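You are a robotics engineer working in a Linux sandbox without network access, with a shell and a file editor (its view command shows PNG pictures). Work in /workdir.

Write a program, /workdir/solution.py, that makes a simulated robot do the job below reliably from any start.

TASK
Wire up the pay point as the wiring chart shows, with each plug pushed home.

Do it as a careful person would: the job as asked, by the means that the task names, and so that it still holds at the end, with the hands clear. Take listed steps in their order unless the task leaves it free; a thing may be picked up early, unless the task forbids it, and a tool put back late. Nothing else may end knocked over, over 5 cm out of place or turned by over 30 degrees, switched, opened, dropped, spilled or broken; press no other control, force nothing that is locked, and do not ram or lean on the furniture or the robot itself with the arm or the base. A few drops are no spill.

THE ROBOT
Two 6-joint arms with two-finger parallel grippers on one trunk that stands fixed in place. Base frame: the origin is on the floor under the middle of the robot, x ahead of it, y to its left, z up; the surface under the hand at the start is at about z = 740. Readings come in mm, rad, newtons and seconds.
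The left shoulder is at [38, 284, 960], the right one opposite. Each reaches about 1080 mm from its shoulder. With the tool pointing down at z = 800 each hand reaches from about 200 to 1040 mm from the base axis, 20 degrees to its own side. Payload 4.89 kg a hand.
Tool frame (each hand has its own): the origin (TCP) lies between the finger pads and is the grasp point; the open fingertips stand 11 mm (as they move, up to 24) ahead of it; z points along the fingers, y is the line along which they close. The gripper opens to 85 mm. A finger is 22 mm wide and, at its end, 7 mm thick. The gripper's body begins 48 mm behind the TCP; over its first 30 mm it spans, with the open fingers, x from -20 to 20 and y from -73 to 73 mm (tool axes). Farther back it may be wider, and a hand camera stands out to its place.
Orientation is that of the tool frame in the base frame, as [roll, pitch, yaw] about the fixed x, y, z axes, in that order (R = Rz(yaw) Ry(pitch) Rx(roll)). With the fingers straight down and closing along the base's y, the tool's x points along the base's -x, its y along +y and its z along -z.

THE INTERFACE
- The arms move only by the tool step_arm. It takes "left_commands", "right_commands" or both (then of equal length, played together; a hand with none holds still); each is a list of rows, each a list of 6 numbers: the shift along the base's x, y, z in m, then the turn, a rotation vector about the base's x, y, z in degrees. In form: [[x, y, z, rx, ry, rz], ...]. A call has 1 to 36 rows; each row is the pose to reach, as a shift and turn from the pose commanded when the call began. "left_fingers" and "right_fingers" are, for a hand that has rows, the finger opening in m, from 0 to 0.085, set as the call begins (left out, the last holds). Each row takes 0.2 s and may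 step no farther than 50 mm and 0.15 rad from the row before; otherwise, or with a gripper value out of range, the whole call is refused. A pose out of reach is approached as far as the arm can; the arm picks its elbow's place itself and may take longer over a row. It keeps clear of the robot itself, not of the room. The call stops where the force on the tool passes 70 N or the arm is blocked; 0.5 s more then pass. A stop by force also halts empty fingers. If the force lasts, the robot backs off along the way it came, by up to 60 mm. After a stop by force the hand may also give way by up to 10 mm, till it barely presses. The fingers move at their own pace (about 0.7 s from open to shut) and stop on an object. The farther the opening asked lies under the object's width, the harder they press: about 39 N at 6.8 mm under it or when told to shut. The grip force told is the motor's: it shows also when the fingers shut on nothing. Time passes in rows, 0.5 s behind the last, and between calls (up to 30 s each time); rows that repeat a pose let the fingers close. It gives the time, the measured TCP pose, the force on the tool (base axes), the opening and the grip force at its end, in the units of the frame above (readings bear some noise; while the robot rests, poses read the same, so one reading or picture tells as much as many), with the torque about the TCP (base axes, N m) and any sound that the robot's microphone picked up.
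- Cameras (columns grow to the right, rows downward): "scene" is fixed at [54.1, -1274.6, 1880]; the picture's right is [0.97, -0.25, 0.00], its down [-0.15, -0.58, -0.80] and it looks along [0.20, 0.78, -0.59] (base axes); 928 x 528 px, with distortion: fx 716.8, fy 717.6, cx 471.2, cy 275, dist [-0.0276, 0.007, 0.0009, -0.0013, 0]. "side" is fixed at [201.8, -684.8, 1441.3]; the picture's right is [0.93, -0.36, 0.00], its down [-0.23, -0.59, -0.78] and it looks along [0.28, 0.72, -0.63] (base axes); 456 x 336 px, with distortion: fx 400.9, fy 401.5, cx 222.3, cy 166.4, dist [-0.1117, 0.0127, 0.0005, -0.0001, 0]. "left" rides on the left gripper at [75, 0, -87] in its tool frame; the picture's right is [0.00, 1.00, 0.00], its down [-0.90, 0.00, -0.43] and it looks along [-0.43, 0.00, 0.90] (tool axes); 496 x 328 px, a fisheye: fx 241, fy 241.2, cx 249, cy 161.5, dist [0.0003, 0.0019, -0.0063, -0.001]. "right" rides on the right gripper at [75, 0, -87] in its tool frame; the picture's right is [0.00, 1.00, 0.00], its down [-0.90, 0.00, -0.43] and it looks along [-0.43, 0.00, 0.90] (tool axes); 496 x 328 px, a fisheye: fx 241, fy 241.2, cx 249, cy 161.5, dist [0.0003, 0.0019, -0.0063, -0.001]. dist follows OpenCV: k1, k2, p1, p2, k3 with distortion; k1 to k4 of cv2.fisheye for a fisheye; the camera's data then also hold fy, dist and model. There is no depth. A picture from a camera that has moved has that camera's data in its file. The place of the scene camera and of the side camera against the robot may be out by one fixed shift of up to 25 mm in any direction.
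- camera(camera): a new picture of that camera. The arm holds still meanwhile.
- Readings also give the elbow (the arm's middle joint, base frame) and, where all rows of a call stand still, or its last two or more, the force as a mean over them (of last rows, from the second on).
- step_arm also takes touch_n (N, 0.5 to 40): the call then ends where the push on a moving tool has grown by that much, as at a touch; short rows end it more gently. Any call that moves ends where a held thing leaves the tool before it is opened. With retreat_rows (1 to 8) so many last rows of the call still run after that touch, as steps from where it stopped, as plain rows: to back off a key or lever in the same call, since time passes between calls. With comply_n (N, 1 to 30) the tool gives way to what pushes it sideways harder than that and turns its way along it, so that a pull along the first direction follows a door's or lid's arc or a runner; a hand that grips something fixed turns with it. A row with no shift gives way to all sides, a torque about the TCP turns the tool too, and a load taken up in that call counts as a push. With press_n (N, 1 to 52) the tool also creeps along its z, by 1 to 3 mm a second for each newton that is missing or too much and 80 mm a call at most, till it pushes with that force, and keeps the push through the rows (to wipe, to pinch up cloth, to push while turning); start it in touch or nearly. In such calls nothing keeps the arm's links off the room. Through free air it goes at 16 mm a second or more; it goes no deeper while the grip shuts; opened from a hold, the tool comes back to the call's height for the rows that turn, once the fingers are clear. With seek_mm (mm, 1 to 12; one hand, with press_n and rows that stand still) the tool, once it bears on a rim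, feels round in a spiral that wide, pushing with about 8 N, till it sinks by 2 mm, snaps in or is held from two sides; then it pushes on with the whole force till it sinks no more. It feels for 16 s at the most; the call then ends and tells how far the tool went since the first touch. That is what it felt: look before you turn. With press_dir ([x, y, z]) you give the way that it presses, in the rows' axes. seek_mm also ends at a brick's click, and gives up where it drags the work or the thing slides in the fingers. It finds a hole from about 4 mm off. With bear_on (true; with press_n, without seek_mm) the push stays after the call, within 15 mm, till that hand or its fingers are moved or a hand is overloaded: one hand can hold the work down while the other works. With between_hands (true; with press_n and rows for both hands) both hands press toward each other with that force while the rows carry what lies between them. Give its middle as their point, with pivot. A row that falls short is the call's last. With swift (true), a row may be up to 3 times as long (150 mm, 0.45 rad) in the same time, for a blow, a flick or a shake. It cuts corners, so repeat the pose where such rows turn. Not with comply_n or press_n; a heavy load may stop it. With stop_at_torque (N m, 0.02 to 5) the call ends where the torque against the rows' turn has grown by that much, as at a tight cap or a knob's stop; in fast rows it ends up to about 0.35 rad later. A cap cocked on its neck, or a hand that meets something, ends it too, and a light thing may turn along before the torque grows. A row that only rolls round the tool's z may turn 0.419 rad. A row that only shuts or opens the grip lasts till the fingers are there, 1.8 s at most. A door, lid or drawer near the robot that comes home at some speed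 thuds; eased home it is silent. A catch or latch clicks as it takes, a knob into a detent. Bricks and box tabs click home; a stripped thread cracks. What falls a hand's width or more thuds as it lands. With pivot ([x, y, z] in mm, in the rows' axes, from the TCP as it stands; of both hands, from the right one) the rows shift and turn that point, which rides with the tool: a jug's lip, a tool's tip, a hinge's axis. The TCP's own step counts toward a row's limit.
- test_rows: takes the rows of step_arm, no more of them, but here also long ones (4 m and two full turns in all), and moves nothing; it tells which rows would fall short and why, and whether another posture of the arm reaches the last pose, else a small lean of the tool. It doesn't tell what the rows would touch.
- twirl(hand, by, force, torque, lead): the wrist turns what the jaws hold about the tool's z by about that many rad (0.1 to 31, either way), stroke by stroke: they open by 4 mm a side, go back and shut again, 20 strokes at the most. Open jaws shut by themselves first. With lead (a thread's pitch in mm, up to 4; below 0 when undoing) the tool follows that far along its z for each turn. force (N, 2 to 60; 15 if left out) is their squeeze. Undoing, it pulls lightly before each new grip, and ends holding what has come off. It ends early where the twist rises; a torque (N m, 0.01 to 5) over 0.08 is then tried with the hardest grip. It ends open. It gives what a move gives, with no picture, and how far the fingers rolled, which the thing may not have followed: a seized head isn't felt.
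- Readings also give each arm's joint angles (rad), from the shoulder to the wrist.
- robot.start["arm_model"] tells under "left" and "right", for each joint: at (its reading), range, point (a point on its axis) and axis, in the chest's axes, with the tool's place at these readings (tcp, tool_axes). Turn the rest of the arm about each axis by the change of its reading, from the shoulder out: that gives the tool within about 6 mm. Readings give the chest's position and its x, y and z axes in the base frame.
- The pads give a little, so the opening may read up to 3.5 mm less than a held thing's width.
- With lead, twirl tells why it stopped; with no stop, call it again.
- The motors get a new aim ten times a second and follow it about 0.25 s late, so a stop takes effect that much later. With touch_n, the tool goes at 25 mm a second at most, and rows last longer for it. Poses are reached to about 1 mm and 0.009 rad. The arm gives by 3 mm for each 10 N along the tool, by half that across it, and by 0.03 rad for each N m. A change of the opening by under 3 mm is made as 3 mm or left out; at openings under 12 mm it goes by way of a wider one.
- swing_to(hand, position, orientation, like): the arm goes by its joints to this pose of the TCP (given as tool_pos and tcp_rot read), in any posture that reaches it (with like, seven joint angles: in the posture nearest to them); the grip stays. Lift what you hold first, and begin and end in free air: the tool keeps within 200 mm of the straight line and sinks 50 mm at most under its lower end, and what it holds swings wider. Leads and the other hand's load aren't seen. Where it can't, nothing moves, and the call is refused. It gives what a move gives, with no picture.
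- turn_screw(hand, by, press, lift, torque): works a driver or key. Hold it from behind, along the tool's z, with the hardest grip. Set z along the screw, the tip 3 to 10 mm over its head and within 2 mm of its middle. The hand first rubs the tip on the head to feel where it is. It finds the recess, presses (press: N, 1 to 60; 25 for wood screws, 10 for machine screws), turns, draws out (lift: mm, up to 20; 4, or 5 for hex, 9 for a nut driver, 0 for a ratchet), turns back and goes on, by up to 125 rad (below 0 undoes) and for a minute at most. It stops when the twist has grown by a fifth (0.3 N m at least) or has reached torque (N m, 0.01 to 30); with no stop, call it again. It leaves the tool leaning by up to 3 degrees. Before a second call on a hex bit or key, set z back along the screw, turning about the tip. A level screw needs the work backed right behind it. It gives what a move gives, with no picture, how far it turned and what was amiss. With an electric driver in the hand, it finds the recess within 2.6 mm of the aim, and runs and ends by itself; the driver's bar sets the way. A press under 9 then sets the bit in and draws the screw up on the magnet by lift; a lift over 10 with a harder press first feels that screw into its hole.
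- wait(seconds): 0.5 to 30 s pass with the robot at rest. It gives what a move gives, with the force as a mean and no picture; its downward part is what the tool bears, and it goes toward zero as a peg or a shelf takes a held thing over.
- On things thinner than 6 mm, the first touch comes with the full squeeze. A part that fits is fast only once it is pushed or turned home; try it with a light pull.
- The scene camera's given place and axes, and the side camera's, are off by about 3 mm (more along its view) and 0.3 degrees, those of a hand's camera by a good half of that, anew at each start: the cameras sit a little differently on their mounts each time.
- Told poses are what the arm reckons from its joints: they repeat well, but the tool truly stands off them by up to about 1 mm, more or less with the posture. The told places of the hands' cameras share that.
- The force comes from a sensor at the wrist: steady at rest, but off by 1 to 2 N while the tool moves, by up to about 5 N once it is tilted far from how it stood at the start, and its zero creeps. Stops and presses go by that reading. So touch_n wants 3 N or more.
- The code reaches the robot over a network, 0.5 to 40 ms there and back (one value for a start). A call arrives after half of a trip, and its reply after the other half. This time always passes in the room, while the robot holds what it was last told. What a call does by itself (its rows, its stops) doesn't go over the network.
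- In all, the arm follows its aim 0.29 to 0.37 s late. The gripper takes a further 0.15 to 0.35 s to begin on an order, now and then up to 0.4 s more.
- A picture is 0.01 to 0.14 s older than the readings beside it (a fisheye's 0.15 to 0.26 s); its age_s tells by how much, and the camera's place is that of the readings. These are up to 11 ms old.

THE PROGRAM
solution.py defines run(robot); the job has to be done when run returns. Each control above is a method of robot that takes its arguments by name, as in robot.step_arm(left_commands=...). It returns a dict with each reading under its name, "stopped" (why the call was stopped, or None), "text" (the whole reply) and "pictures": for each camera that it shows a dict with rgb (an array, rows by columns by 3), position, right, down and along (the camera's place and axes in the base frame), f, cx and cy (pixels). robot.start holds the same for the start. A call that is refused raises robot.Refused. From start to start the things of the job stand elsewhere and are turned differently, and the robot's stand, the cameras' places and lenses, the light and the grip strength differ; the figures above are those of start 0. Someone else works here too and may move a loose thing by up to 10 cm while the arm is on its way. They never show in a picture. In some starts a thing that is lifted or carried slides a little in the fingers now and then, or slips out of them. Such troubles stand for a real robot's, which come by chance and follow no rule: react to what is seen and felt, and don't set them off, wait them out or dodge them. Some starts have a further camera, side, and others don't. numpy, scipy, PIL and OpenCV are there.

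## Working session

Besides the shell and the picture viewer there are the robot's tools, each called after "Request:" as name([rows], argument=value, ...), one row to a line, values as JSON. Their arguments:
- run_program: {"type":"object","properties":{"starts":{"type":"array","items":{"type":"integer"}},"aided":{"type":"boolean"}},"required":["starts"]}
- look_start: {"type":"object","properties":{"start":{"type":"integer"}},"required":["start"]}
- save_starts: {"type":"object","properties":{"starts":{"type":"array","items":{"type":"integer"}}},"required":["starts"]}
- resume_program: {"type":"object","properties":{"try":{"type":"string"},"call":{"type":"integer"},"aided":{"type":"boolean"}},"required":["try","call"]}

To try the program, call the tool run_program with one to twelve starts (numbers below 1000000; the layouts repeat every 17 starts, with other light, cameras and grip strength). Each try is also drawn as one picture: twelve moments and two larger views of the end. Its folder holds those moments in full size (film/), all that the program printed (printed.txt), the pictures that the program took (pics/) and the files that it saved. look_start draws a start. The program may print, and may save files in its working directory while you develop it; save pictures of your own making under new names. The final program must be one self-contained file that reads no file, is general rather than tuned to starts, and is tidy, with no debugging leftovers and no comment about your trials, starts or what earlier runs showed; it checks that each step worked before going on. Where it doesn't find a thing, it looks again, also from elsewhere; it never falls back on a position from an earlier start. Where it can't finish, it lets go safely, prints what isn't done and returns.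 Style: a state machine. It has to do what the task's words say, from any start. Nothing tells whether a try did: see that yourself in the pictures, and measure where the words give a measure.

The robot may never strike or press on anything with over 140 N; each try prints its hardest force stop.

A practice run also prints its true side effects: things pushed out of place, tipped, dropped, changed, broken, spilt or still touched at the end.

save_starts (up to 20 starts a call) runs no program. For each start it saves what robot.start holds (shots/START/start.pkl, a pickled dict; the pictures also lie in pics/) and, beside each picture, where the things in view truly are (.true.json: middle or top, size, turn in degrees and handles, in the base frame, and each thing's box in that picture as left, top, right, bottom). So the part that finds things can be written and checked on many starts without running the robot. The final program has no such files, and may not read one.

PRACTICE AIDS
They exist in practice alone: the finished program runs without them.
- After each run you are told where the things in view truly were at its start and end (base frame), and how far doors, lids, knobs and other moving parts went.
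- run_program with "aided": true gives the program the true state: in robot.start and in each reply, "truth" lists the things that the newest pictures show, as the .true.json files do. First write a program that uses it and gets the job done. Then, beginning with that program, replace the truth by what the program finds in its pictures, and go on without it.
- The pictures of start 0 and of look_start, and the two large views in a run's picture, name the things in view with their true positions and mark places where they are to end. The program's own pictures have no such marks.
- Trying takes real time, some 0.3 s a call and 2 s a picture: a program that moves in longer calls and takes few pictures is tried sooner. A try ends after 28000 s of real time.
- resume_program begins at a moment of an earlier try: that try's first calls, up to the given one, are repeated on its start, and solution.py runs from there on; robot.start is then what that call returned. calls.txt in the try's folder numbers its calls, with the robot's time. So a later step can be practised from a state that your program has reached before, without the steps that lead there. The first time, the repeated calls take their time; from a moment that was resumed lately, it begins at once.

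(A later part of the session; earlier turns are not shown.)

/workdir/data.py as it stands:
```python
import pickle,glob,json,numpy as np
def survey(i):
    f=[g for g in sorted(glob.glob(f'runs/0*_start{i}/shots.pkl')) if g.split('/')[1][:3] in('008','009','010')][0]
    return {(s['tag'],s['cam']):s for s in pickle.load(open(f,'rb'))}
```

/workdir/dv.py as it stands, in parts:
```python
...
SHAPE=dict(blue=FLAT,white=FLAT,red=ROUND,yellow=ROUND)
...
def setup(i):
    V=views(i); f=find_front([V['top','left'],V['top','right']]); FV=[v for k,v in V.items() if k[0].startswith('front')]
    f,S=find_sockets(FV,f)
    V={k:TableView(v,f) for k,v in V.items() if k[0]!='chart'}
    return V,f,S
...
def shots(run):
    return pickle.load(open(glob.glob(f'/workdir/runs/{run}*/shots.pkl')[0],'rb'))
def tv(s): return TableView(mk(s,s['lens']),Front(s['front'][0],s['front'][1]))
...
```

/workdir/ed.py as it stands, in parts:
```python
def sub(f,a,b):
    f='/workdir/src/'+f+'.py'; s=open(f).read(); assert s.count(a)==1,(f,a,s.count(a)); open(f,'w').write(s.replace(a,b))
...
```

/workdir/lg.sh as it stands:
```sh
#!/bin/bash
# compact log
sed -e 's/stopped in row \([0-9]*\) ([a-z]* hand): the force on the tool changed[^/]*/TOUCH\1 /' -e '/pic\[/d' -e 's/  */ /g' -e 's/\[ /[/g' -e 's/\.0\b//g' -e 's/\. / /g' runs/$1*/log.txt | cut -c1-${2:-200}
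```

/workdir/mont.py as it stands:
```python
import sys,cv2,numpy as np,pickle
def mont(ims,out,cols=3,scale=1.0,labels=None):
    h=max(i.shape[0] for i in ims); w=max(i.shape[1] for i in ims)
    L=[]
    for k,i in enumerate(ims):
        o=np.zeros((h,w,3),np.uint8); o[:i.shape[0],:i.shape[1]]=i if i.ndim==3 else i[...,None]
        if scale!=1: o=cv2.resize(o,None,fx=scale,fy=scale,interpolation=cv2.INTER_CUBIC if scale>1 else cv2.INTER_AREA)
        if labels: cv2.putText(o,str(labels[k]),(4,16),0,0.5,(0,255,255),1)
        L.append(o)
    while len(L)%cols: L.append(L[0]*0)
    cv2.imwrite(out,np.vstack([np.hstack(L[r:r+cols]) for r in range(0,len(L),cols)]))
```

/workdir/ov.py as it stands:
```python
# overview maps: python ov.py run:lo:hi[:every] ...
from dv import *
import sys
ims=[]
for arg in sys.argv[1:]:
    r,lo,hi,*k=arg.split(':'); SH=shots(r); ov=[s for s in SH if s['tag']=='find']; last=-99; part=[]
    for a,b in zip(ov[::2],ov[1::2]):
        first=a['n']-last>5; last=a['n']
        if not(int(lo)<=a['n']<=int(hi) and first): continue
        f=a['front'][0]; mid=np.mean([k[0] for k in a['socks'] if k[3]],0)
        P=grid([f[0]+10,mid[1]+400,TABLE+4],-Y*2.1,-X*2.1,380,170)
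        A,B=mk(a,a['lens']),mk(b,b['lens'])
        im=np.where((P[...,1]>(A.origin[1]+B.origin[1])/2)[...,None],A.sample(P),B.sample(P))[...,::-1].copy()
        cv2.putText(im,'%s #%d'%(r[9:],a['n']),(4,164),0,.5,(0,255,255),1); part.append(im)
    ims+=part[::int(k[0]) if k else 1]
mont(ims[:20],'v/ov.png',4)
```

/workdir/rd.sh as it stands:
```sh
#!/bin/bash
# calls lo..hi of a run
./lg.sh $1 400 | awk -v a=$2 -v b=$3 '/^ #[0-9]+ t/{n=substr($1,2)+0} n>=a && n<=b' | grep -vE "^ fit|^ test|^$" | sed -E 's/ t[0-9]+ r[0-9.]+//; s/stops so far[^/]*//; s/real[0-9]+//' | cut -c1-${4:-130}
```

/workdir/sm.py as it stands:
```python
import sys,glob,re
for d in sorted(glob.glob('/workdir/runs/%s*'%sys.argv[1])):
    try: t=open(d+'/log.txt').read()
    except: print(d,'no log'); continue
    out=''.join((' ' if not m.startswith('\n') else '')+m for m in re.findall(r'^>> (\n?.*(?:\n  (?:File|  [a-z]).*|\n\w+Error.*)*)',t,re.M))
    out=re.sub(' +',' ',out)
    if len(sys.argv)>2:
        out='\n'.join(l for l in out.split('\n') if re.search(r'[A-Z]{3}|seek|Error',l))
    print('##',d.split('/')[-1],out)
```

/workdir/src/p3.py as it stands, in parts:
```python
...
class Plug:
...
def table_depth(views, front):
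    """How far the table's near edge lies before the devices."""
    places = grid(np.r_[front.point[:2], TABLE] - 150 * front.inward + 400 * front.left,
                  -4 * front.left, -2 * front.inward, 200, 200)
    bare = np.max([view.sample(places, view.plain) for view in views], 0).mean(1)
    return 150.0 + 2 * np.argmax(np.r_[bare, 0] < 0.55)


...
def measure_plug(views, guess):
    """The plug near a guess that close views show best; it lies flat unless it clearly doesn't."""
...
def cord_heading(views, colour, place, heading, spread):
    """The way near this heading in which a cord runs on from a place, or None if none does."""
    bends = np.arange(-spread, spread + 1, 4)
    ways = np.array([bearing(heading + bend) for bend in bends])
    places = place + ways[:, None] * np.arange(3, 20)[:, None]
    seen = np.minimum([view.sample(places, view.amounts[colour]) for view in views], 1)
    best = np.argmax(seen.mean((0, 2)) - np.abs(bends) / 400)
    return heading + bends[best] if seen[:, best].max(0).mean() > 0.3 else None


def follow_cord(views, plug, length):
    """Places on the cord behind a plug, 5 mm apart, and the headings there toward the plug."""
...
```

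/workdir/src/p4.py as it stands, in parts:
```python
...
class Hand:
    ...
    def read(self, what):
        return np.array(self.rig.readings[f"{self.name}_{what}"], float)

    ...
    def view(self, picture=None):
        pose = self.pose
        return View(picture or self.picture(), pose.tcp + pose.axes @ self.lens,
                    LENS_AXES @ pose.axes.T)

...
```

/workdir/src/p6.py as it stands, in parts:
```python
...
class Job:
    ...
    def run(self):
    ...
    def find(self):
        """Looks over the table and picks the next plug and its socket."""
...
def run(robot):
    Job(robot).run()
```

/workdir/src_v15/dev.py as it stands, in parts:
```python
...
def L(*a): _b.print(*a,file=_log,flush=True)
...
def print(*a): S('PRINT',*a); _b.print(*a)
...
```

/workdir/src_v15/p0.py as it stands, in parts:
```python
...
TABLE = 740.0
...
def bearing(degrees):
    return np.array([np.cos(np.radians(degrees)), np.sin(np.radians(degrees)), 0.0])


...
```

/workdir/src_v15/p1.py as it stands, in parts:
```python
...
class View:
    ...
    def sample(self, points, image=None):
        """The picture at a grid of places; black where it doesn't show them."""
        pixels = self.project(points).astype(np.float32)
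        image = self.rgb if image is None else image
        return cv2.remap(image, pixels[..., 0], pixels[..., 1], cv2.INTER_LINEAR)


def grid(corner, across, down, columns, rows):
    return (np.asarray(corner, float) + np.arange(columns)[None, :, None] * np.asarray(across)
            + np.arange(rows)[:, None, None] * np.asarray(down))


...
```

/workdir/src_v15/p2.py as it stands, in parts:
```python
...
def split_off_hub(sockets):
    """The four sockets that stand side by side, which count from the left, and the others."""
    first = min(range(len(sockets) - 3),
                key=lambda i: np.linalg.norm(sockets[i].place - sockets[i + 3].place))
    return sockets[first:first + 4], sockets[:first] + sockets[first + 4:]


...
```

View /workdir/v/a.png

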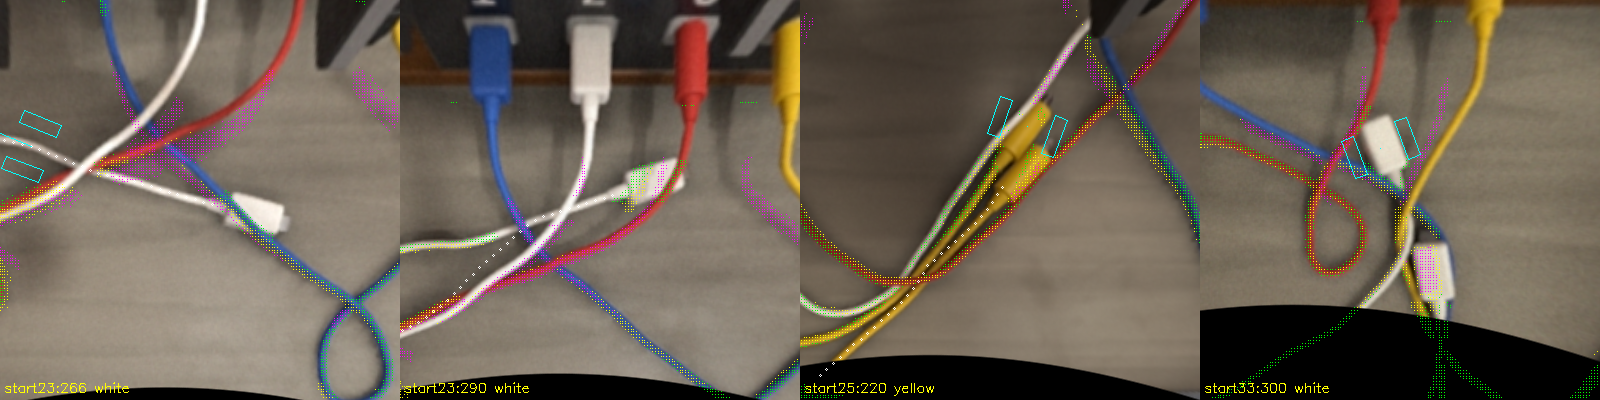

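```bash
cd /workdir && python sm.py 020_start26 | sed -n 2,26p | cut -c1-230; python ov.py 020_start26:0:620
```

```text
#16 t17 blue (491,-145,130) 1.2 ->dev 0.89 err(-1.4,0.8,0.0) -0 pitch0 R BODY d17 o33 (-51,12,0) c0.5 w17.2 z1.5 LAY (494,-145) (468,-95) at (469,-98,4,-80,12,0) w16.8
#39 t60 blue (465,-99,120) 1.3 ->dev 0.89 err(-0.9,0.9,-0.0) -1 pitch1 R ready d13 o33 (118,12,0) c0.8 w17.2 z2.3 inhand(0.9,0.6,0.1) 0,1 ins 30* z0,0
#65 t107 blue (443,-183,130) 1.2 ->hub 0.85 EDGE err(-2.2,0.8,0.5) 23 pitch0 R BODY d16 o28 (-51,0,0) c0.0 w12.0 z-0.1 LAY (445,-184) (450,-131) at (451,-133,12,-80,0,35) w12.0
#88 t150 blue (461,-121,80) 1.3 ->hub 0.89 EDGE RAISED(1.2,-6.4) err(-1.7,0.8,0.8) 89 pitch-1 R BODY d16 o28 (80,0,0) c0.0 w12.0 z-0.2 LAY (460,-123) (422,-89) at (421,-92,12,80,0,-35) w12.0
#111 t193 blue (414,-85,80) 1.3 ->hub 0.90 RAISED(2.5,-4.1) err(-1.5,0.5,0.6) -3 pitch0 R ready d15 o33 (77,12,0) c0.5 w17.2 z2.4 inhand(2.2,-0.2,-1.9) 0,3 ins 30* z-2,6
#136 t244 yellow (381,-9,-90) 1.3 ->hub 0.87 err(-0.6,-0.8,-0.0) -0 pitch0 R ready d15 o30 (-90,12,0) c0.5 w13.6 z2.1 inhand(-0.0,0.5,0.1) 0,0 ins 30* z0,0
#162 t291 yellow (323,-34,-70) 1.3 ->dev 0.84 err(-0.7,-0.4,-0.0) -1 pitch0 R ready d15 o30 (-69,12,0) c0.5 w13.1 z2.0 inhand(0.7,0.7,-0.2) 0,0 ins 30* z0,1
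#188 t347 white (462,123,-40) 1.3 ->dev 0.82 err(1.1,-0.9,-0.0) 0 pitch0 L ready d16 o33 (-42,12,0) c0.5 w16.8 z2.2 inhand(-0.6,0.0,-0.5) 0,0 ins 30* z0,0
#213 t390 white (326,-127,-80) 1.1 ->hub 0.86 err(0.8,-0.7,-0.0) 1 pitch0 R BODY d1 o28 (-81,0,0) c2.0 w16.8 z-0.2 LAY (325,-120) (342,-26) at (342,-50,3,-81,0,0) w16.8 STOP find #238 stops so far: 1, the hardest at 77 N / stopped
#238 t436 white (341,-40,-80) 1.2 ->hub 0.85 err(1.5,-0.4,-0.0) 0 pitch0 R ready d16 o33 (-83,12,0) c0.5 w16.8 z1.9 inhand(-0.6,0.0,-0.1) -1,0 ins 30* z0,0
#263 t486 red (369,-94,100) 1.1 ->hub 0.77 RAISED(2.3,-10.5) err(-0.7,0.6,2.3) 1 pitch0 R PINCH d72 o11 (-88,0,0) c3.8 back w3.2 z-0.7 LAY (372,-95) (398,-23) at (405,-80,14,-88,0,0) w3.2
#286 t530 red (411,-27,90) 1.4 ->hub 0.92 RAISED(4.5,-15.0) err(-0.7,-0.3,0.5) 5 pitch-19 R ready d11 o21 (85,12,0) c2.1 w13.6 z2.6 inhand(-2.6,0.2,-0.4) 0,-4 ins 30* z1,-3
#311 t578 red (384,-102,150) 1.0 ->dev 0.76 err(-2.9,-0.0,0.0) 0 pitch0 R PINCH d62 o20 (-34,0,0) c2.7 back w19.6 z3.2 PRINT Setback: a finger met something beside the red plug
#330 t610 red (384,-100,150) 1.0 ->dev 0.74 err(-3.8,0.3,0.0) -1 pitch0 R PINCH d92 o20 (-48,0,0) c4.7 back w3.2 z-0.4 HEARD lay_down #350 ['heard: pop'] LAY (387,-101) (420,-180) at (424,-257,3,-100,0,0) w3.2 ins w-0.9/0.78 b-3.0
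#366 t683 blue (519,-268,-60) 1.2 ->dev 0.89 EDGE RAISED(4.1,-6.1) err(-1.0,-1.4,0.8) 86 pitch-14 R BODY d15 o23 (-65,12,17) c1.9 w12.0 z5.4 LAY (514,-262) (327,-279) at (327,-277,14,-65,12,-34) w12.0
#392 t733 red (444,-169,80) 1.4 ->dev 0.87 err(-1.1,-0.3,-1.0) -17 pitch-4 L ready d15 o30 (78,12,0) c0.5 w13.6 z3.3 inhand(1.4,0.1,0.6) 22,-4 ins 30* z0,-1
#418 t796 blue (350,-243,-100) 1.1 ->dev 0.87 EDGE RAISED(4.0,-13.2) err(-0.4,-0.3,0.9) 89 pitch-13 R BODY d16 o28 (84,0,0) c0.0 w12.0 z0.1 LAY (352,-238) (447,-212) at (448,-209,13,84,0,-35) w12.0
#441 t842 blue (449,-213,-80) 1.2 ->dev 0.88 EDGE RAISED(5.4,-21.6) err(-0.1,-0.7,-0.6) 89 pitch-25 R BODY d15 o28 (-69,0,0) c0.0 w12.0 z0.1 LAY (448,-208) (399,-314) at (399,-311,2,-80,0,0) w12.0
#465 t887 blue (399,-295,-90) 1.1 ->dev 0.88 EDGE RAISED(1.9,-9.5) err(-0.3,-0.9,-0.3) -90 pitch-8 R BODY d16 o28 (-85,0,0) c0.0 w12.0 z-0.1 LAY (400,-290) (356,-314) at (356,-312,13,-80,0,-35) w12.0
#489 t931 blue (356,-297,-100) 1.0 ->dev 0.87 EDGE RAISED(2.7,-4.4) err(-0.5,-0.5,1.3) 90 pitch-6 R BODY d16 o28 (82,0,0) c0.0 w12.0 z0.1 LAY (357,-291) (327,-236) at (327,-234,13,100,0,35) w12.0
#513 t975 blue (326,-240,-110) 1.1 ->dev 0.88 EDGE RAISED(7.0,-18.7) err(-0.8,-0.2,0.9) 89 pitch-24 R BODY d16 o28 (74,0,0) c0.0 w12.0 z-0.2 LAY (328,-236) (399,-314) at (399,-311,2,100,0,0) w12.0
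#537 t1022 blue (401,-307,-90) 1.1 ->dev 0.89 EDGE RAISED(2.2,-10.2) err(0.3,-0.8,0.0) -90 pitch-8 R BODY d16 o28 (-85,0,0) c0.0 w12.0 z-0.1 LAY (401,-302) (356,-314) at (356,-311,13,-80,0,-35) w12.0
#560 t1065 blue (354,-306,-100) 1.0 ->dev 0.87 EDGE RAISED(2.7,-4.3) err(-0.5,-0.9,1.3) 90 pitch-5 R BODY d16 o28 (83,0,0) c0.0 w12.0 z-0.1 LAY (356,-298) (327,-234) at (327,-232,12,100,0,35) w12.0
#583 t1110 blue (326,-240,-110) 1.1 ->dev 0.89 EDGE RAISED(7.0,-19.2) err(-0.1,-0.4,1.0) 89 pitch-24 R BODY d16 o28 (74,0,0) c0.0 w12.0 z-0.2 LAY (328,-235) (399,-314) at (399,-312,2,100,0,0) w12.0
#607 t1157 blue (399,-310,-90) 1.1 ->dev 0.89 EDGE RAISED(2.6,-10.5) err(-0.7,-0.5,0.4) -89 pitch-7 R BODY d16 o28 (-84,0,0) c0.0 w12.0 z-0.1 LAY (401,-305) (356,-314) at (356,-311,12,-80,0,-35) w12.0
```

View /workdir/v/ov.png

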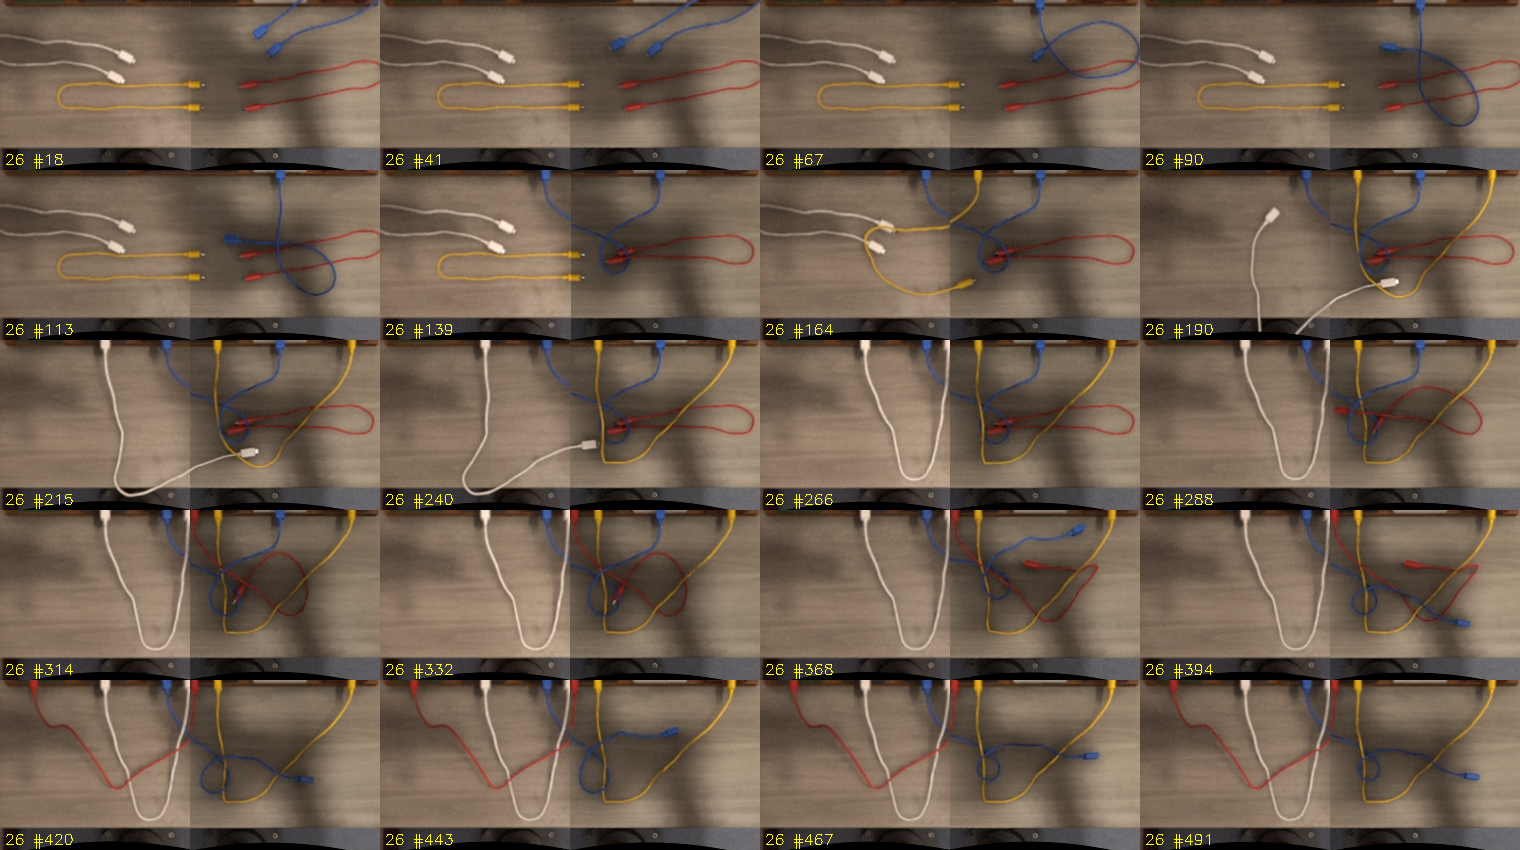

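```bash
cd /workdir && ./rd.sh 020_start26 228 241 230; grep -n "#238 " runs/020_start26/log.txt | cut -c1-420; python ov.py 020_start28:0:620; python sm.py 020_start28 | cut -c1-200
```

```text
 #228 r 10 [326.8 -132.5 747.4] [-81.1 -0.1 0 ] F [0 -0 0.] w 28.3 ([325, -118, 746], -172, 90) 
 #229 r 8 [326.6 -132.4 738.7] [-81.1 -0 0 ] F [0 0 1.] w 28.3 ([325, -118, 746], -172, 90) TOUCH7 
 #230 r 3 [326.7 -132.3 739.8] [-81.1 -0.1 0 ] F [-0 -0 0.] w 28.3 ([325, -118, 746], -172, 90) 
 #231 r 2 [326.8 -132.4 739.8] [-81.1 -0.1 0 ] F [0 -0 0.] w 16.8 ([324, -118, 746], -171, 90) 
>> w16.8 z-0.2
== lay_down t411 
 #233 r 16 [342.7 -49.8 809.4] [-81.1 0.1 0.1] F [3 -2 -1.] w 16.8 ([341, -35, 816], -171, 90) TOUCH11 
 #234 r 24 [342 -50.4 743.2] [-81.1 0.1 0.1] F [2 -2 0.] w 16.8 ([340, -36, 749], -171, 90) 
 #235 r 1 [342 -50.4 743.2] [-81.1 0.1 0.1] F [2 -2 0.] w 16.8 ([340, -36, 749], -171, 90) 
>> LAY (325,-120) (342,-26) at (342,-50,3,-81,0,0) w16.8
== release t425 
 #236 r 2 [342.3 -50.8 743.2] [-81 0.2 0.1] F [2 -2 0.] w 26.9 ([341, -37, 746], -173, 90) 
 #237 r 10 [342.4 -50.4 830 ] [-81 0.2 0.3] F [2 -3 -1.] w 26.5 
== find t431 
 #238 both 16 [378.7 262.8 1044.7] [0.1 -0.6 0.5] F [-0 -0 0.] w 85.1 / stopped in row 6 (right hand): the force on the tool passed its limit at 77 N (the reading
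>> STOP find #238 / stopped in row 6 (right hand): the force on the tool passed its limit at 77 N (the reading
>> PRINT Setback: a hand did not get where it was sent
== recover t433 
== find t433 
 #239 both 14 [383.5 171.4 1020.6] [0.2 -0 -0 ] F [-0 1 -0.] w 85.1 
>> 
#238 t436 white (341,-40,-80) 1.2 ->hub 
== examine t436 
414:   #238 t433 r4.8 both 16 [ 378.7  262.8 1044.7] [ 0.1 -0.6  0.5] F [-0. -0.  0.] w 85.1 stops so far: 1, the hardest at 77 N / stopped in row 6 (right hand): the force on the tool passed its limit at 77 N (the reading
415:>> STOP find #238 stops so far: 1, the hardest at 77 N / stopped in row 6 (right hand): the force on the tool passed its limit at 77 N (the reading
423:#238 t436 white (341,-40,-80) 1.2 ->hub 
## 020_start28  station (549.3,-50.0,782.0) 0.00 324.0
#16 t16 blue (461,-78,70) 1.4 ->dev 0.90 err(-0.7,-0.2,0.0) -0 pitch0 R ready d16 o33 (69,12,0) c0.5 w16.8 z2.2 inhand(0.7,0.1,-0.0) 1,0 ins 30* z0,0
#41 t65 blue (402,-95,50) 1.3 ->hub 0.90 err(-0.3,-0.1,0.0) 0 pitch0 R ready d16 o33 (55,12,0) c0.5 w16.8 z2.0 inhand(0.3,-0.5,-0.3) 0,2 ins 30* z0,1
#66 t113 white (438,37,-110) 1.2 ->hub 0.84 err(0.8,-0.2,-0.0) -1 pitch0 L ready d16 o33 (-115,12,0) c0.5 w17.1 z1.8 inhand(-1.4,-0.1,-0.1) 0,0 ins 30* z0,0
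#93 t163 white (482,16,-110) 1.1 ->dev 0.80 err(0.3,-0.3,-0.0) -1 pitch0 L PINCH d131 o20 (-49,0,0) c4.1 back w3.1 z-0.7 LAY (481,18) (455,61) at (419,173,1,-32,0,0) w3.1
#116 t203 white (521,117,-40) 1.2 ->dev 0.85 err(-0.5,-1.2,0.0) -0 pitch0 L ready d20 o28 (-49,12,12) c1.8 w17.8 z5.4 inhand(0.6,-1.2,0.6) -2,1 ins 30* z0,0
#142 t248 yellow (287,135,-120) 1.2 ->dev 0.87 err(-1.1,0.1,0.0) -0 pitch0 R ready d15 o30 (-116,12,0) c0.5 w13.6 z2.2 HEARD carry #162 ['heard: thud, thud'] inhand(1.0,0.4,-0.5) 0,0 ins 30* z0,0
#168 t314 yellow (414,75,30) 0.9 ->hub 0.84 RAISED(1.6,2.1) err(-1.9,0.7,1.6) 1 pitch-2 R ready d15 o30 (31,14,0) c1.1 back w13.6 z2.6 HEARD carry #188 ['heard: pop'] inhand(1.6,-0.6,-1.2) 1,-4 ins 30
#207 t386 white (492,42,50) 1.3 ->dev 0.83 RAISED(4.2,-17.6) err(-0.7,-0.3,-0.4) 2 pitch-20 L BODY d16 o28 (45,0,-17) c1.4 w16.8 z3.7 LAY (490,45) (453,101) at (452,99,2,45,0,0) w16.8
#231 t429 white (452,97,50) 1.3 ->dev 0.84 err(-1.0,-0.0,-0.0) 0 pitch0 L ready d16 o33 (45,12,0) c0.5 w16.8 z1.7 inhand(0.7,-0.2,-0.3) 1,0 ins 30* z0,0 PRINT Setback: no plug was found that can be ta
#269 t492 red (240,-17,-20) 0.6 ->hub views8 0.01 DISMISS PRINT Setback: no plug was found that can be taken PRINT Setback: no plug was found that can be taken PRINT Setback: no plug was found that ca
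END t563 real1032
```

View /workdir/v/ov.png

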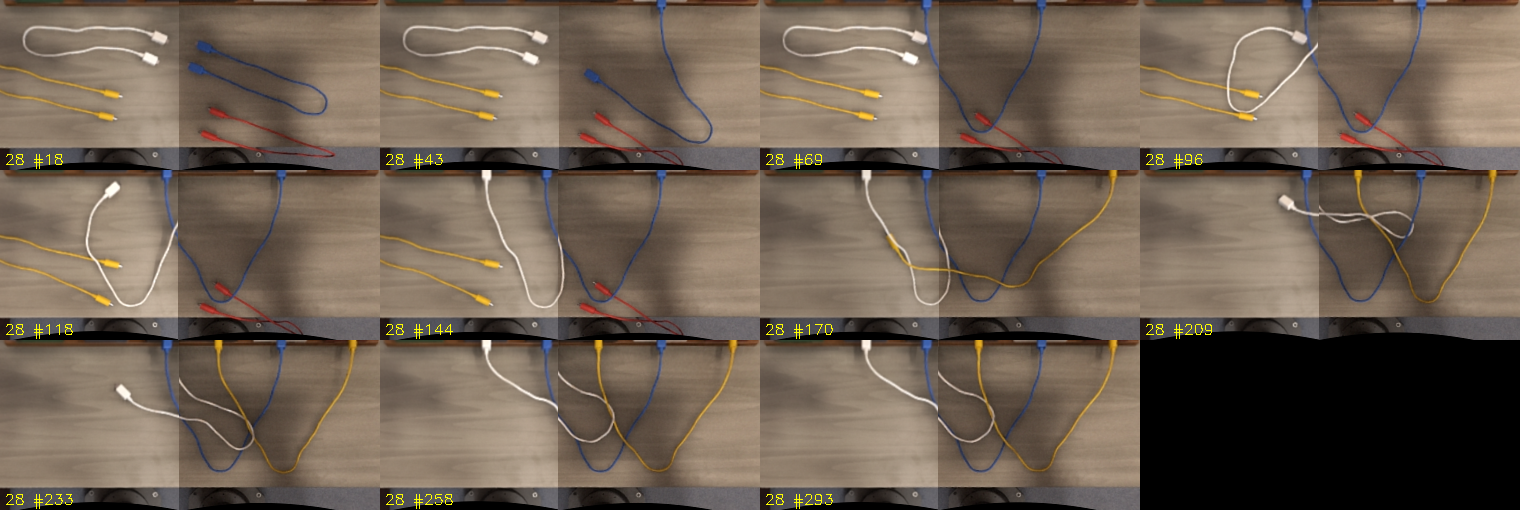

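```bash
cd /workdir && cat > t15.py <<'E'
import subprocess,re,sys,numpy as np
from collections import Counter
out=subprocess.run(['python','sm.py',sys.argv[1]],capture_output=True,text=True).stdout
C={}
for blk in out.split('## ')[1:]:
    name=blk.split()[0]; L=[l for l in blk.split('\n')[1:] if l.startswith('#')]
    log=open('runs/%s/log.txt'%name).read()
    for i,l in enumerate(L[:-1]):
        m=re.search(r'(PINCH|HIGH|BODY) d(\d+).*LAY \((\S+),(\S+)\) \((\S+),(\S+)\)',l)
        if not m or (name.endswith('26') and i>15): continue
        n0=int(l.split()[0][1:]); n1=int(L[i+1].split()[0][1:]); seg=log[log.index('   #%d '%(n0+1)):log.index('   #%d '%(n1))]; seg=seg[seg.index('== lay_down'):]
        calls=[x for x in seg[:seg.find('>> LAY')].split('\n') if x.startswith('   #')]
        stopped=any('stopped in row' in x for x in calls[:-1])
        nx=L[i+1]; c=l.split()[2]; p=np.array(eval(nx.split()[3]))[:2]; to=np.array([int(m.group(5)),int(m.group(6))]); fr=np.array([int(m.group(3)),int(m.group(4))])
        res='ready' if ' ready ' in nx else re.search('PINCH|HIGH|BODY|NOGRIP|DISMISS|$',nx).group(0)
        if m.group(1)=='PINCH': print(name[9:],n0,c[0],'d',m.group(2),'back' if ' back' in l else '    ','move%d'%np.linalg.norm(to-fr),'STOP' if stopped else '    ','off%d'%np.linalg.norm(p-to) if nx.split()[2]==c else 'other',res)
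        C.setdefault(m.group(1),Counter())[res,stopped]+=1
print(C)
E
python t15.py 020
```

```text
17 193 w d 121      move56      off7 ready
17 241 w d 101 back move64      off67 PINCH
17 264 w d 97 back move82      off31 BODY
18 164 y d 42 back move56      off6 ready
18 214 r d 89 back move173      off58 ready
18 335 w d 61 back move60      off6 ready
21 119 r d 52      move61      off1 ready
21 282 y d 131 back move67      off41 PINCH
21 304 y d 122 back move161      off33 PINCH
21 327 y d 62 back move54      off5 ready
23 117 r d 62 back move154      off144 ready
23 191 y d 67 back move214      off19 ready
23 266 w d 141 back move51      off122 NOGRIP
25 260 y d 129 back move63      off88 HIGH
25 342 y d 162 back move76      off68 HIGH
25 383 y d 112 back move61      off46 PINCH
25 406 y d 132 back move70      off97 PINCH
25 430 y d 92 back move79      off61 PINCH
25 454 y d 160 back move60      off51 PINCH
25 493 y d 174 back move113      off100 PINCH
25 519 y d 131 back move61      off134 ready
26 263 r d 72 back move76      off13 ready
26 330 r d 92 back move85      other BODY
27 146 r d 62 back move51      off4 ready
27 195 y d 82 back move73      off48 ready
27 245 y d 62 back move138 STOP off90 PINCH
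27 268 y d 94 back move82 STOP off67 HIGH
28 93 w d 131 back move50      off86 ready
29 69 w d 61 back move53      off2 ready
29 195 y d 112 back move111      off59 PINCH
29 219 y d 141 back move111      off73 HIGH
29 261 y d 92 back move104      off41 HIGH
30 94 y d 52 back move51      off8 ready
30 211 r d 101 back move55      off60 PINCH
30 233 r d 80 back move98      off10 ready
31 127 b d 91      move56      off3 ready
31 200 r d 72 back move68      off29 ready
33 67 w d 42 back move101      other HIGH
33 278 w d 128 back move52      off96 HIGH
33 336 w d 105 back move76      off11 ready
{'BODY': Counter({('ready', False): 13, ('BODY', False): 2, ('ready', True): 1}), 'HIGH': Counter({('ready', False): 8, ('HIGH', True): 1, ('DISMISS', False): 1}), 'PINCH': Counter({('ready', False): 19, ('PINCH', False): 10, ('HIGH', False): 6, ('BODY', False): 2, ('NOGRIP', False): 1, ('PINCH', True): 1, ('HIGH', True): 1})}
```

```bash
cd /workdir && cat > t16.py <<'E'
from dv import *
ims=[]
for i in range(17):
    V,f,S=setup(i); hub,dev=split_off_hub(S); mid=np.mean([s.place for s in hub],0)
    A,B=V['top','left'],V['top','right']; depth=table_depth([A,B],f)
    P=grid([f.point[0]+10,mid[1]+620,TABLE+4],-Y*3.2,-X*3.2,388,125)
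    im=np.where((P[...,1]>0)[...,None],A.sample(P),B.sample(P))[...,::-1].copy()
    im[int((depth+10)/3.2),::3]=(0,255,0)
    cv2.putText(im,'%d d%d'%(i,depth),(4,14),0,.5,(0,255,255),1); ims.append(im)
mont(ims,'v/a.png',4)
E
python t16.py
```

```text
(no output)
```

View /workdir/v/a.png

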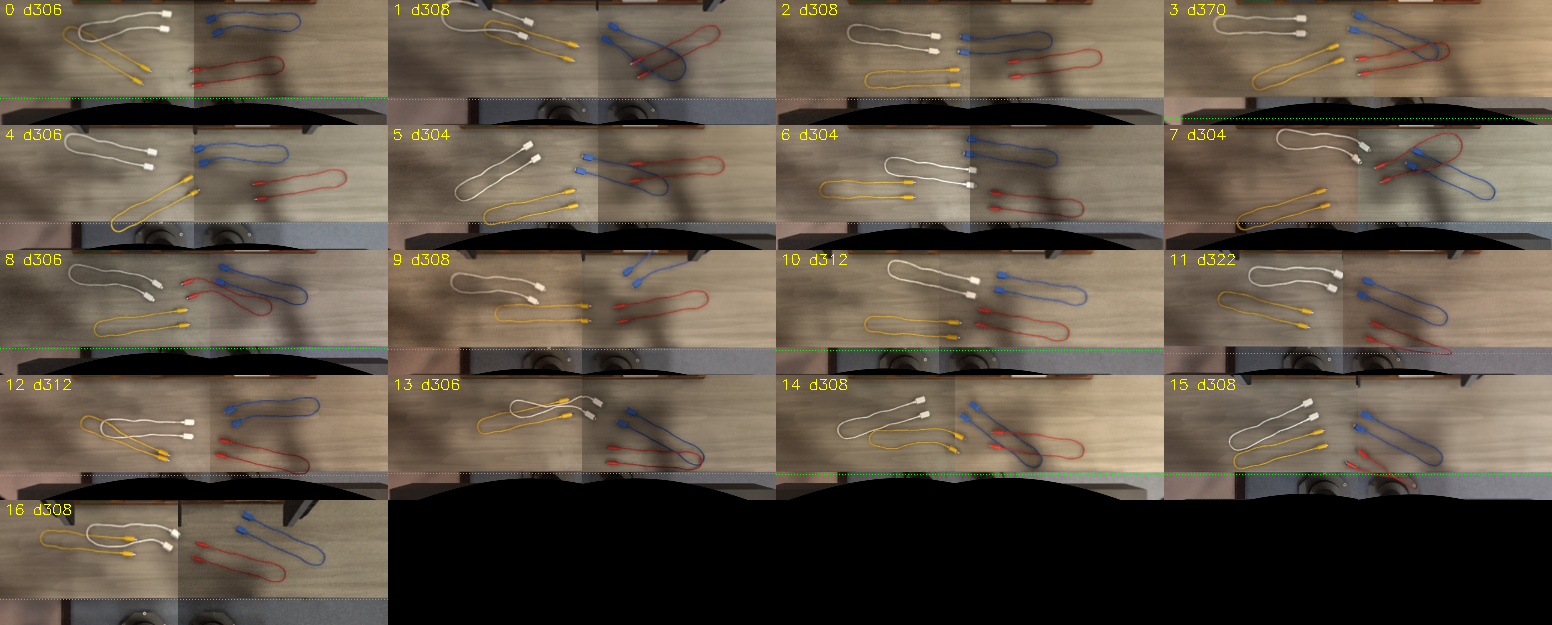

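```bash
cd /workdir && cat mkexp.sh exp_carry.py ed.py; python -c "import mujoco" 2>&1 | tail -1; grep -n "== find" runs/020_start23/log.txt | sed -n 12,14p; ./rd.sh 020_start23 286 292 100; ./rd.sh 020_start26 437 442 100;  ./rd.sh 020_start27 240 246 100; python sm.py 020_start27 | sed -n 10,14p | cut -c1-200
```

```text
#!/bin/bash
cd /workdir; python - "$@" <<'P'
import sys,glob
s=''.join(open(f).read() for f in sorted(glob.glob('src/p[0-5].py')))
open('solution.py','w').write(s+open(sys.argv[1]).read()%sys.argv[2])
P
python -m py_compile solution.py

VARIANT='%s'
def run(robot):
    rig=Rig(robot); hand=min(rig.hands,key=lambda h:h.pose.height); s=hand.pose
    cases=[((490,153),600,-116.6,'yellow'),((332,118),550,-320.4,'yellow'),((300,-63),500,264.3,'red'),((355,117),550,-116,'yellow'),((280,121),500,-270,'yellow')]
    _,face,y,col=min(cases,key=lambda c:np.linalg.norm(s.tip[:2]-c[0]))
    front=Front(np.array([face,0.,782]),0.)
    st=Station(front,[Socket(np.array([face,-50.,782]),FLAT,on_hub=True)],306.)
    end=Pose(np.array([face-48.,y,777.3]),0,12)
    lane=st.within(end,90).at_height(70)
    if VARIANT=='old': route=st.carry_route(s,end)
    if VARIANT.startswith('high'):
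        H=float(VARIANT[4:]); a=Pose(s.tip*.7+lane.tip*.3,s.heading,12).at_height(H); b=Pose(s.tip*.2+lane.tip*.8,s.heading*.6,12).at_height(H)
        route=[s.at_height(70),a,b,lane,end]
    if VARIANT=='late':
        b=replace(st.within(end,max(110,front.distance(s.tip))),heading=s.heading).at_height(70)
        route=[s.at_height(70),b,lane,end]
    steps=steps_through([hand.pose]+route,20); ims=[]; out=[]
    robot.camera(camera='scene'); k=int(np.ceil(len(steps)/8))
    for i in range(0,len(steps),k):
        hand.move(*steps[i:i+k],step=20,touch_n=10,settle=0)
        o=robot.camera(camera='scene'); im=o['pictures']['scene']['rgb']; ims.append(im[100:400,300:700,::-1])
        P=[np.array(t['centre']) for t in o['truth'] if t['name']==col+' plug' and np.linalg.norm(t['centre']-hand.pose.tip)>25]
        out.append(' '.join('(%%d,%%d,%%d)'%%(face-p[0],p[1],p[2]-740) for p in P)+('THUD' if 'thud' in rig.readings['text'] else ''))
    print(VARIANT,' > '.join(out))
    ims=(ims+[ims[-1]]*12)[:8]
    cv2.imwrite('seq.png',np.vstack([np.hstack(ims[k:k+4]) for k in(0,4)]))
def sub(f,a,b):
    f='/workdir/src/'+f+'.py'; s=open(f).read(); assert s.count(a)==1,(f,a,s.count(a)); open(f,'w').write(s.replace(a,b))
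def between(f,a,b,new):
    f='/workdir/src/'+f+'.py'; s=open(f).read(); i=s.index(a); j=s.index(b,i); open(f,'w').write(s[:i]+new+s[j:])
496:== find t581 real1108
525:== find t595 real1126
552:== find t611 real1143
 #287 r 18 [350.3 148.7 765.1] [75.9 -0.2 0 ] F [-0 0 0.] w 3.1 ([418, 55, 751], -133, 78) 
 #288 r 10 [350.6 148.8 749.1] [75.9 -0.2 -0.1] F [-1 -2 3.] w 3.1 ([420, 55, 750], -131, 81) TOUCH8
>> LAY (367,-9) (328,24) at (351,149,9,76,0,0) w3.1
== release t575 
 #289 r 2 [350.3 149 749.2] [76 -0.2 0 ] F [-1 -0 2.] w 13.3 ([422, 52, 750], -133, 82) 
 #290 r 9 [350.6 148.4 829.4] [75.9 -0.2 -0.1] F [0 1 -1.] w 13.3 
== find t581 
 #291 r 16 [334 -169.9 1019.7] [0.2 0 0.2] F [0 0 -0.] w 85.2 
 #292 both 8 [333.7 169.8 1019.7] [0.2 -0.1 0.1] F [-0 0 1.] w 85.2 
>> 
#290 t587 white (444,-15,-70) 1 ->dev 
== examine t587 
 #438 r 18 [447.6 -208.6 765.2] [84.3 0.3 -35.2] F [-1 -2 -2.] w 12 ([441, -210, 775], -164, 80) 
 #439 r 7 [447.6 -208.8 752.6] [84.3 0.3 -35.2] F [-1 -2 -2.] w 12 ([441, -210, 762], -164, 80) 
>> LAY (352,-238) (447,-212) at (448,-209,13,84,0,-35) w12
== release t831 
 #440 r 2 [447.7 -208.8 752.6] [84.3 0.3 -35.2] F [-1 -2 -2.] w 21.6 ([447, -208, 755], -89, 67) 
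 #441 r 11 [422.1 -206.7 830 ] [84.5 0.5 0 ] F [0 0 -0.] w 21.6 
== find t837 
 #442 both 17 [384.8 169.7 1019.8] [-0.1 -0 -0 ] F [-1 0 0.] w 85.1 
>> 
#441 t842 blue (449,-213,-80) 1.2 ->dev 
== examine t842 
 #241 r 6 [508.4 -418.7 778.6] [0 12.4 -0.3] F [-0 1 -0.] w 13.7 ([518, -419, 783], -90, 91) 
 #242 r 14 [518 -418.9 777.9] [-0.1 11.8 -0.3] F [1 -1 -2.] w 13.7 ([527, -419, 782], -90, 90) TOUCH
 #243 r 22 [529.9 -419.7 776.8] [-0.1 11.6 -0.1] F [2 -1 -0.] w 13.7 ([535, -420, 782], -90, 90) hea
>> ins 30*
>> z0,0
== release t477 
 #244 r 2 [528.8 -419.7 776.8] [-0.1 11.6 -0.2] F [0 -0 -0.] w 24.3 ([535, -420, 782], -90, 90) 
 #245 r 7 [519.8 -418.7 830.8] [-0.1 11.6 -0.2] F [0 -0 -1.] w 24.3 
== find t482 
 #246 both 12 [383.4 120.1 1019.9] [-0.1 -0.2 0.1] F [1 0 0.] w 85.1 
>> 
#245 t485 yellow (383,-53,40) 1.3 ->hub 
== examine t485 
#217 t420 yellow (365,-1,-80) 1.3 ->dev 0.84 err(-0.7,0.0,0.0) -0 pitch0 R ready d21 o25 (-78,12,0) c1.8 back w13.7 z2.9 inhand(1.0,-0.7,0.4) -1,0 ins 30* z0,0
#245 t485 yellow (383,-53,40) 1.3 ->hub 0.83 RAISED(3.8,-5.7) err(-1.8,0.1,1.8) 1 pitch-9 R PINCH d62 o20 (29,0,0) c3.3 back w3.0 z-0.6 LAY (380,-57) (455,-174) at (358,-121,2,29,0,0) w3.0
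#268 t527 yellow (407,-97,10) 1.3 ->hub 0.82 RAISED(6.0,-6.9) err(-2.7,-0.0,2.0) 2 pitch-14 R PINCH d94 o20 (-56,0,0) c3.3 back w2.7 z-0.7 LAY (401,-99) (387,-18) at (308,-20,3,-57,1,0) w2.7
#291 t574 yellow (389,-85,-30) 1.3 ->hub 0.88 RAISED(2.6,-2.8) err(-0.8,-0.9,1.6) -0 pitch-6 R HIGH d16 o21 (-26,0,0) c7.3 w13.7 z4.1 LAY (387,-82) (435,-67) at (434,-70,4,80,0,0) w13.7
#316 t619 yellow (426,-64,30) 1.4 ->hub 0.81 RAISED(4.7,-6.5) err(-1.7,-0.1,1.7) 2 pitch-14 R ready d14 o21 (35,12,0) c1.6 w13.3 z3.0 inhand(0.7,0.2,-2.7) -1,-9 ins 30 seek 30 SW SW* z2,-5 ins r-0.7/0
```

```bash
cd /workdir && cp -r src src_v20 && python - <<'E'
from ed import *
# tracer
sub('p3','''    seen = np.minimum([view.sample(places, view.amounts[colour]) for view in views], 1)
    best = np.argmax(seen.mean((0, 2)) - np.abs(bends) / 400)
    return heading + bends[best] if seen[:, best].max(0).mean() > 0.3 else None''',
'''    seen = np.minimum([view.sample(places, view.amounts[colour]) / 0.55 for view in views], 1)
    best = np.argmax((seen.mean(0) ** 2).mean(1) - np.abs(bends) / 300)
    return heading + bends[best] if seen[:, best].max(0).mean() > 0.45 else None''')
E
cat > t17.py <<'E'
from dv import *
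import sys
ims=[];C={}
def old(views, colour, place, heading, spread):
    bends = np.arange(-spread, spread + 1, 4)
    ways = np.array([bearing(heading + bend) for bend in bends])
    places = place + ways[:, None] * np.arange(3, 20)[:, None]
    seen = np.minimum([view.sample(places, view.amounts[colour]) for view in views], 1)
    best = np.argmax(seen.mean((0, 2)) - np.abs(bends) / 400)
    return heading + bends[best] if seen[:, best].max(0).mean() > 0.3 else None
import dv
new=dv.cord_heading
for a in sys.argv[1:]:
    r,n=a.split(':'); r='020_start'+r if len(r)<3 else r
    if r not in C: C={r:shots(r)}
    E=[s for s in C[r] if s['tag']=='examine' and s['n']>int(n)][:3]; V=[tv(s) for s in E]; e=E[0]
    g=Plug(e['colour'],SHAPE[e['colour']],e['plug'][0],e['plug'][1]); p=measure_plug(V,g)
    if p.score<.6: p=g
    c=p.centre-90*bearing(p.heading); P=grid([c[0]+150,c[1]+150,TABLE+3],-Y*.8,-X*.8,375,375); im=V[0].sample(P); 
    im=np.where(V[0].sample(P,V[0].usable.astype('u1'))[...,None]>0,im,V[2].sample(P))[...,::-1].copy()
    px=lambda q:(int((c[1]+150-q[1])/.8),int((c[0]+150-q[0])/.8))
    for f,col,rad in((old,(255,0,255),3),(new,(0,255,0),1)):
        dv.cord_heading=f
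        for q,h in follow_cord(V,p,240): cv2.circle(im,px(q),rad,col,1)
    cv2.putText(im,a+' '+p.colour,(4,368),0,.45,(0,255,255),1); ims.append(im)
mont(ims,'v/a.png',4)
E
python t17.py 23:266 23:290 25:175 25:291 25:454 21:282 29:195 29:219 33:278 17:241 26:311 27:268
```

```text
(no output)
```

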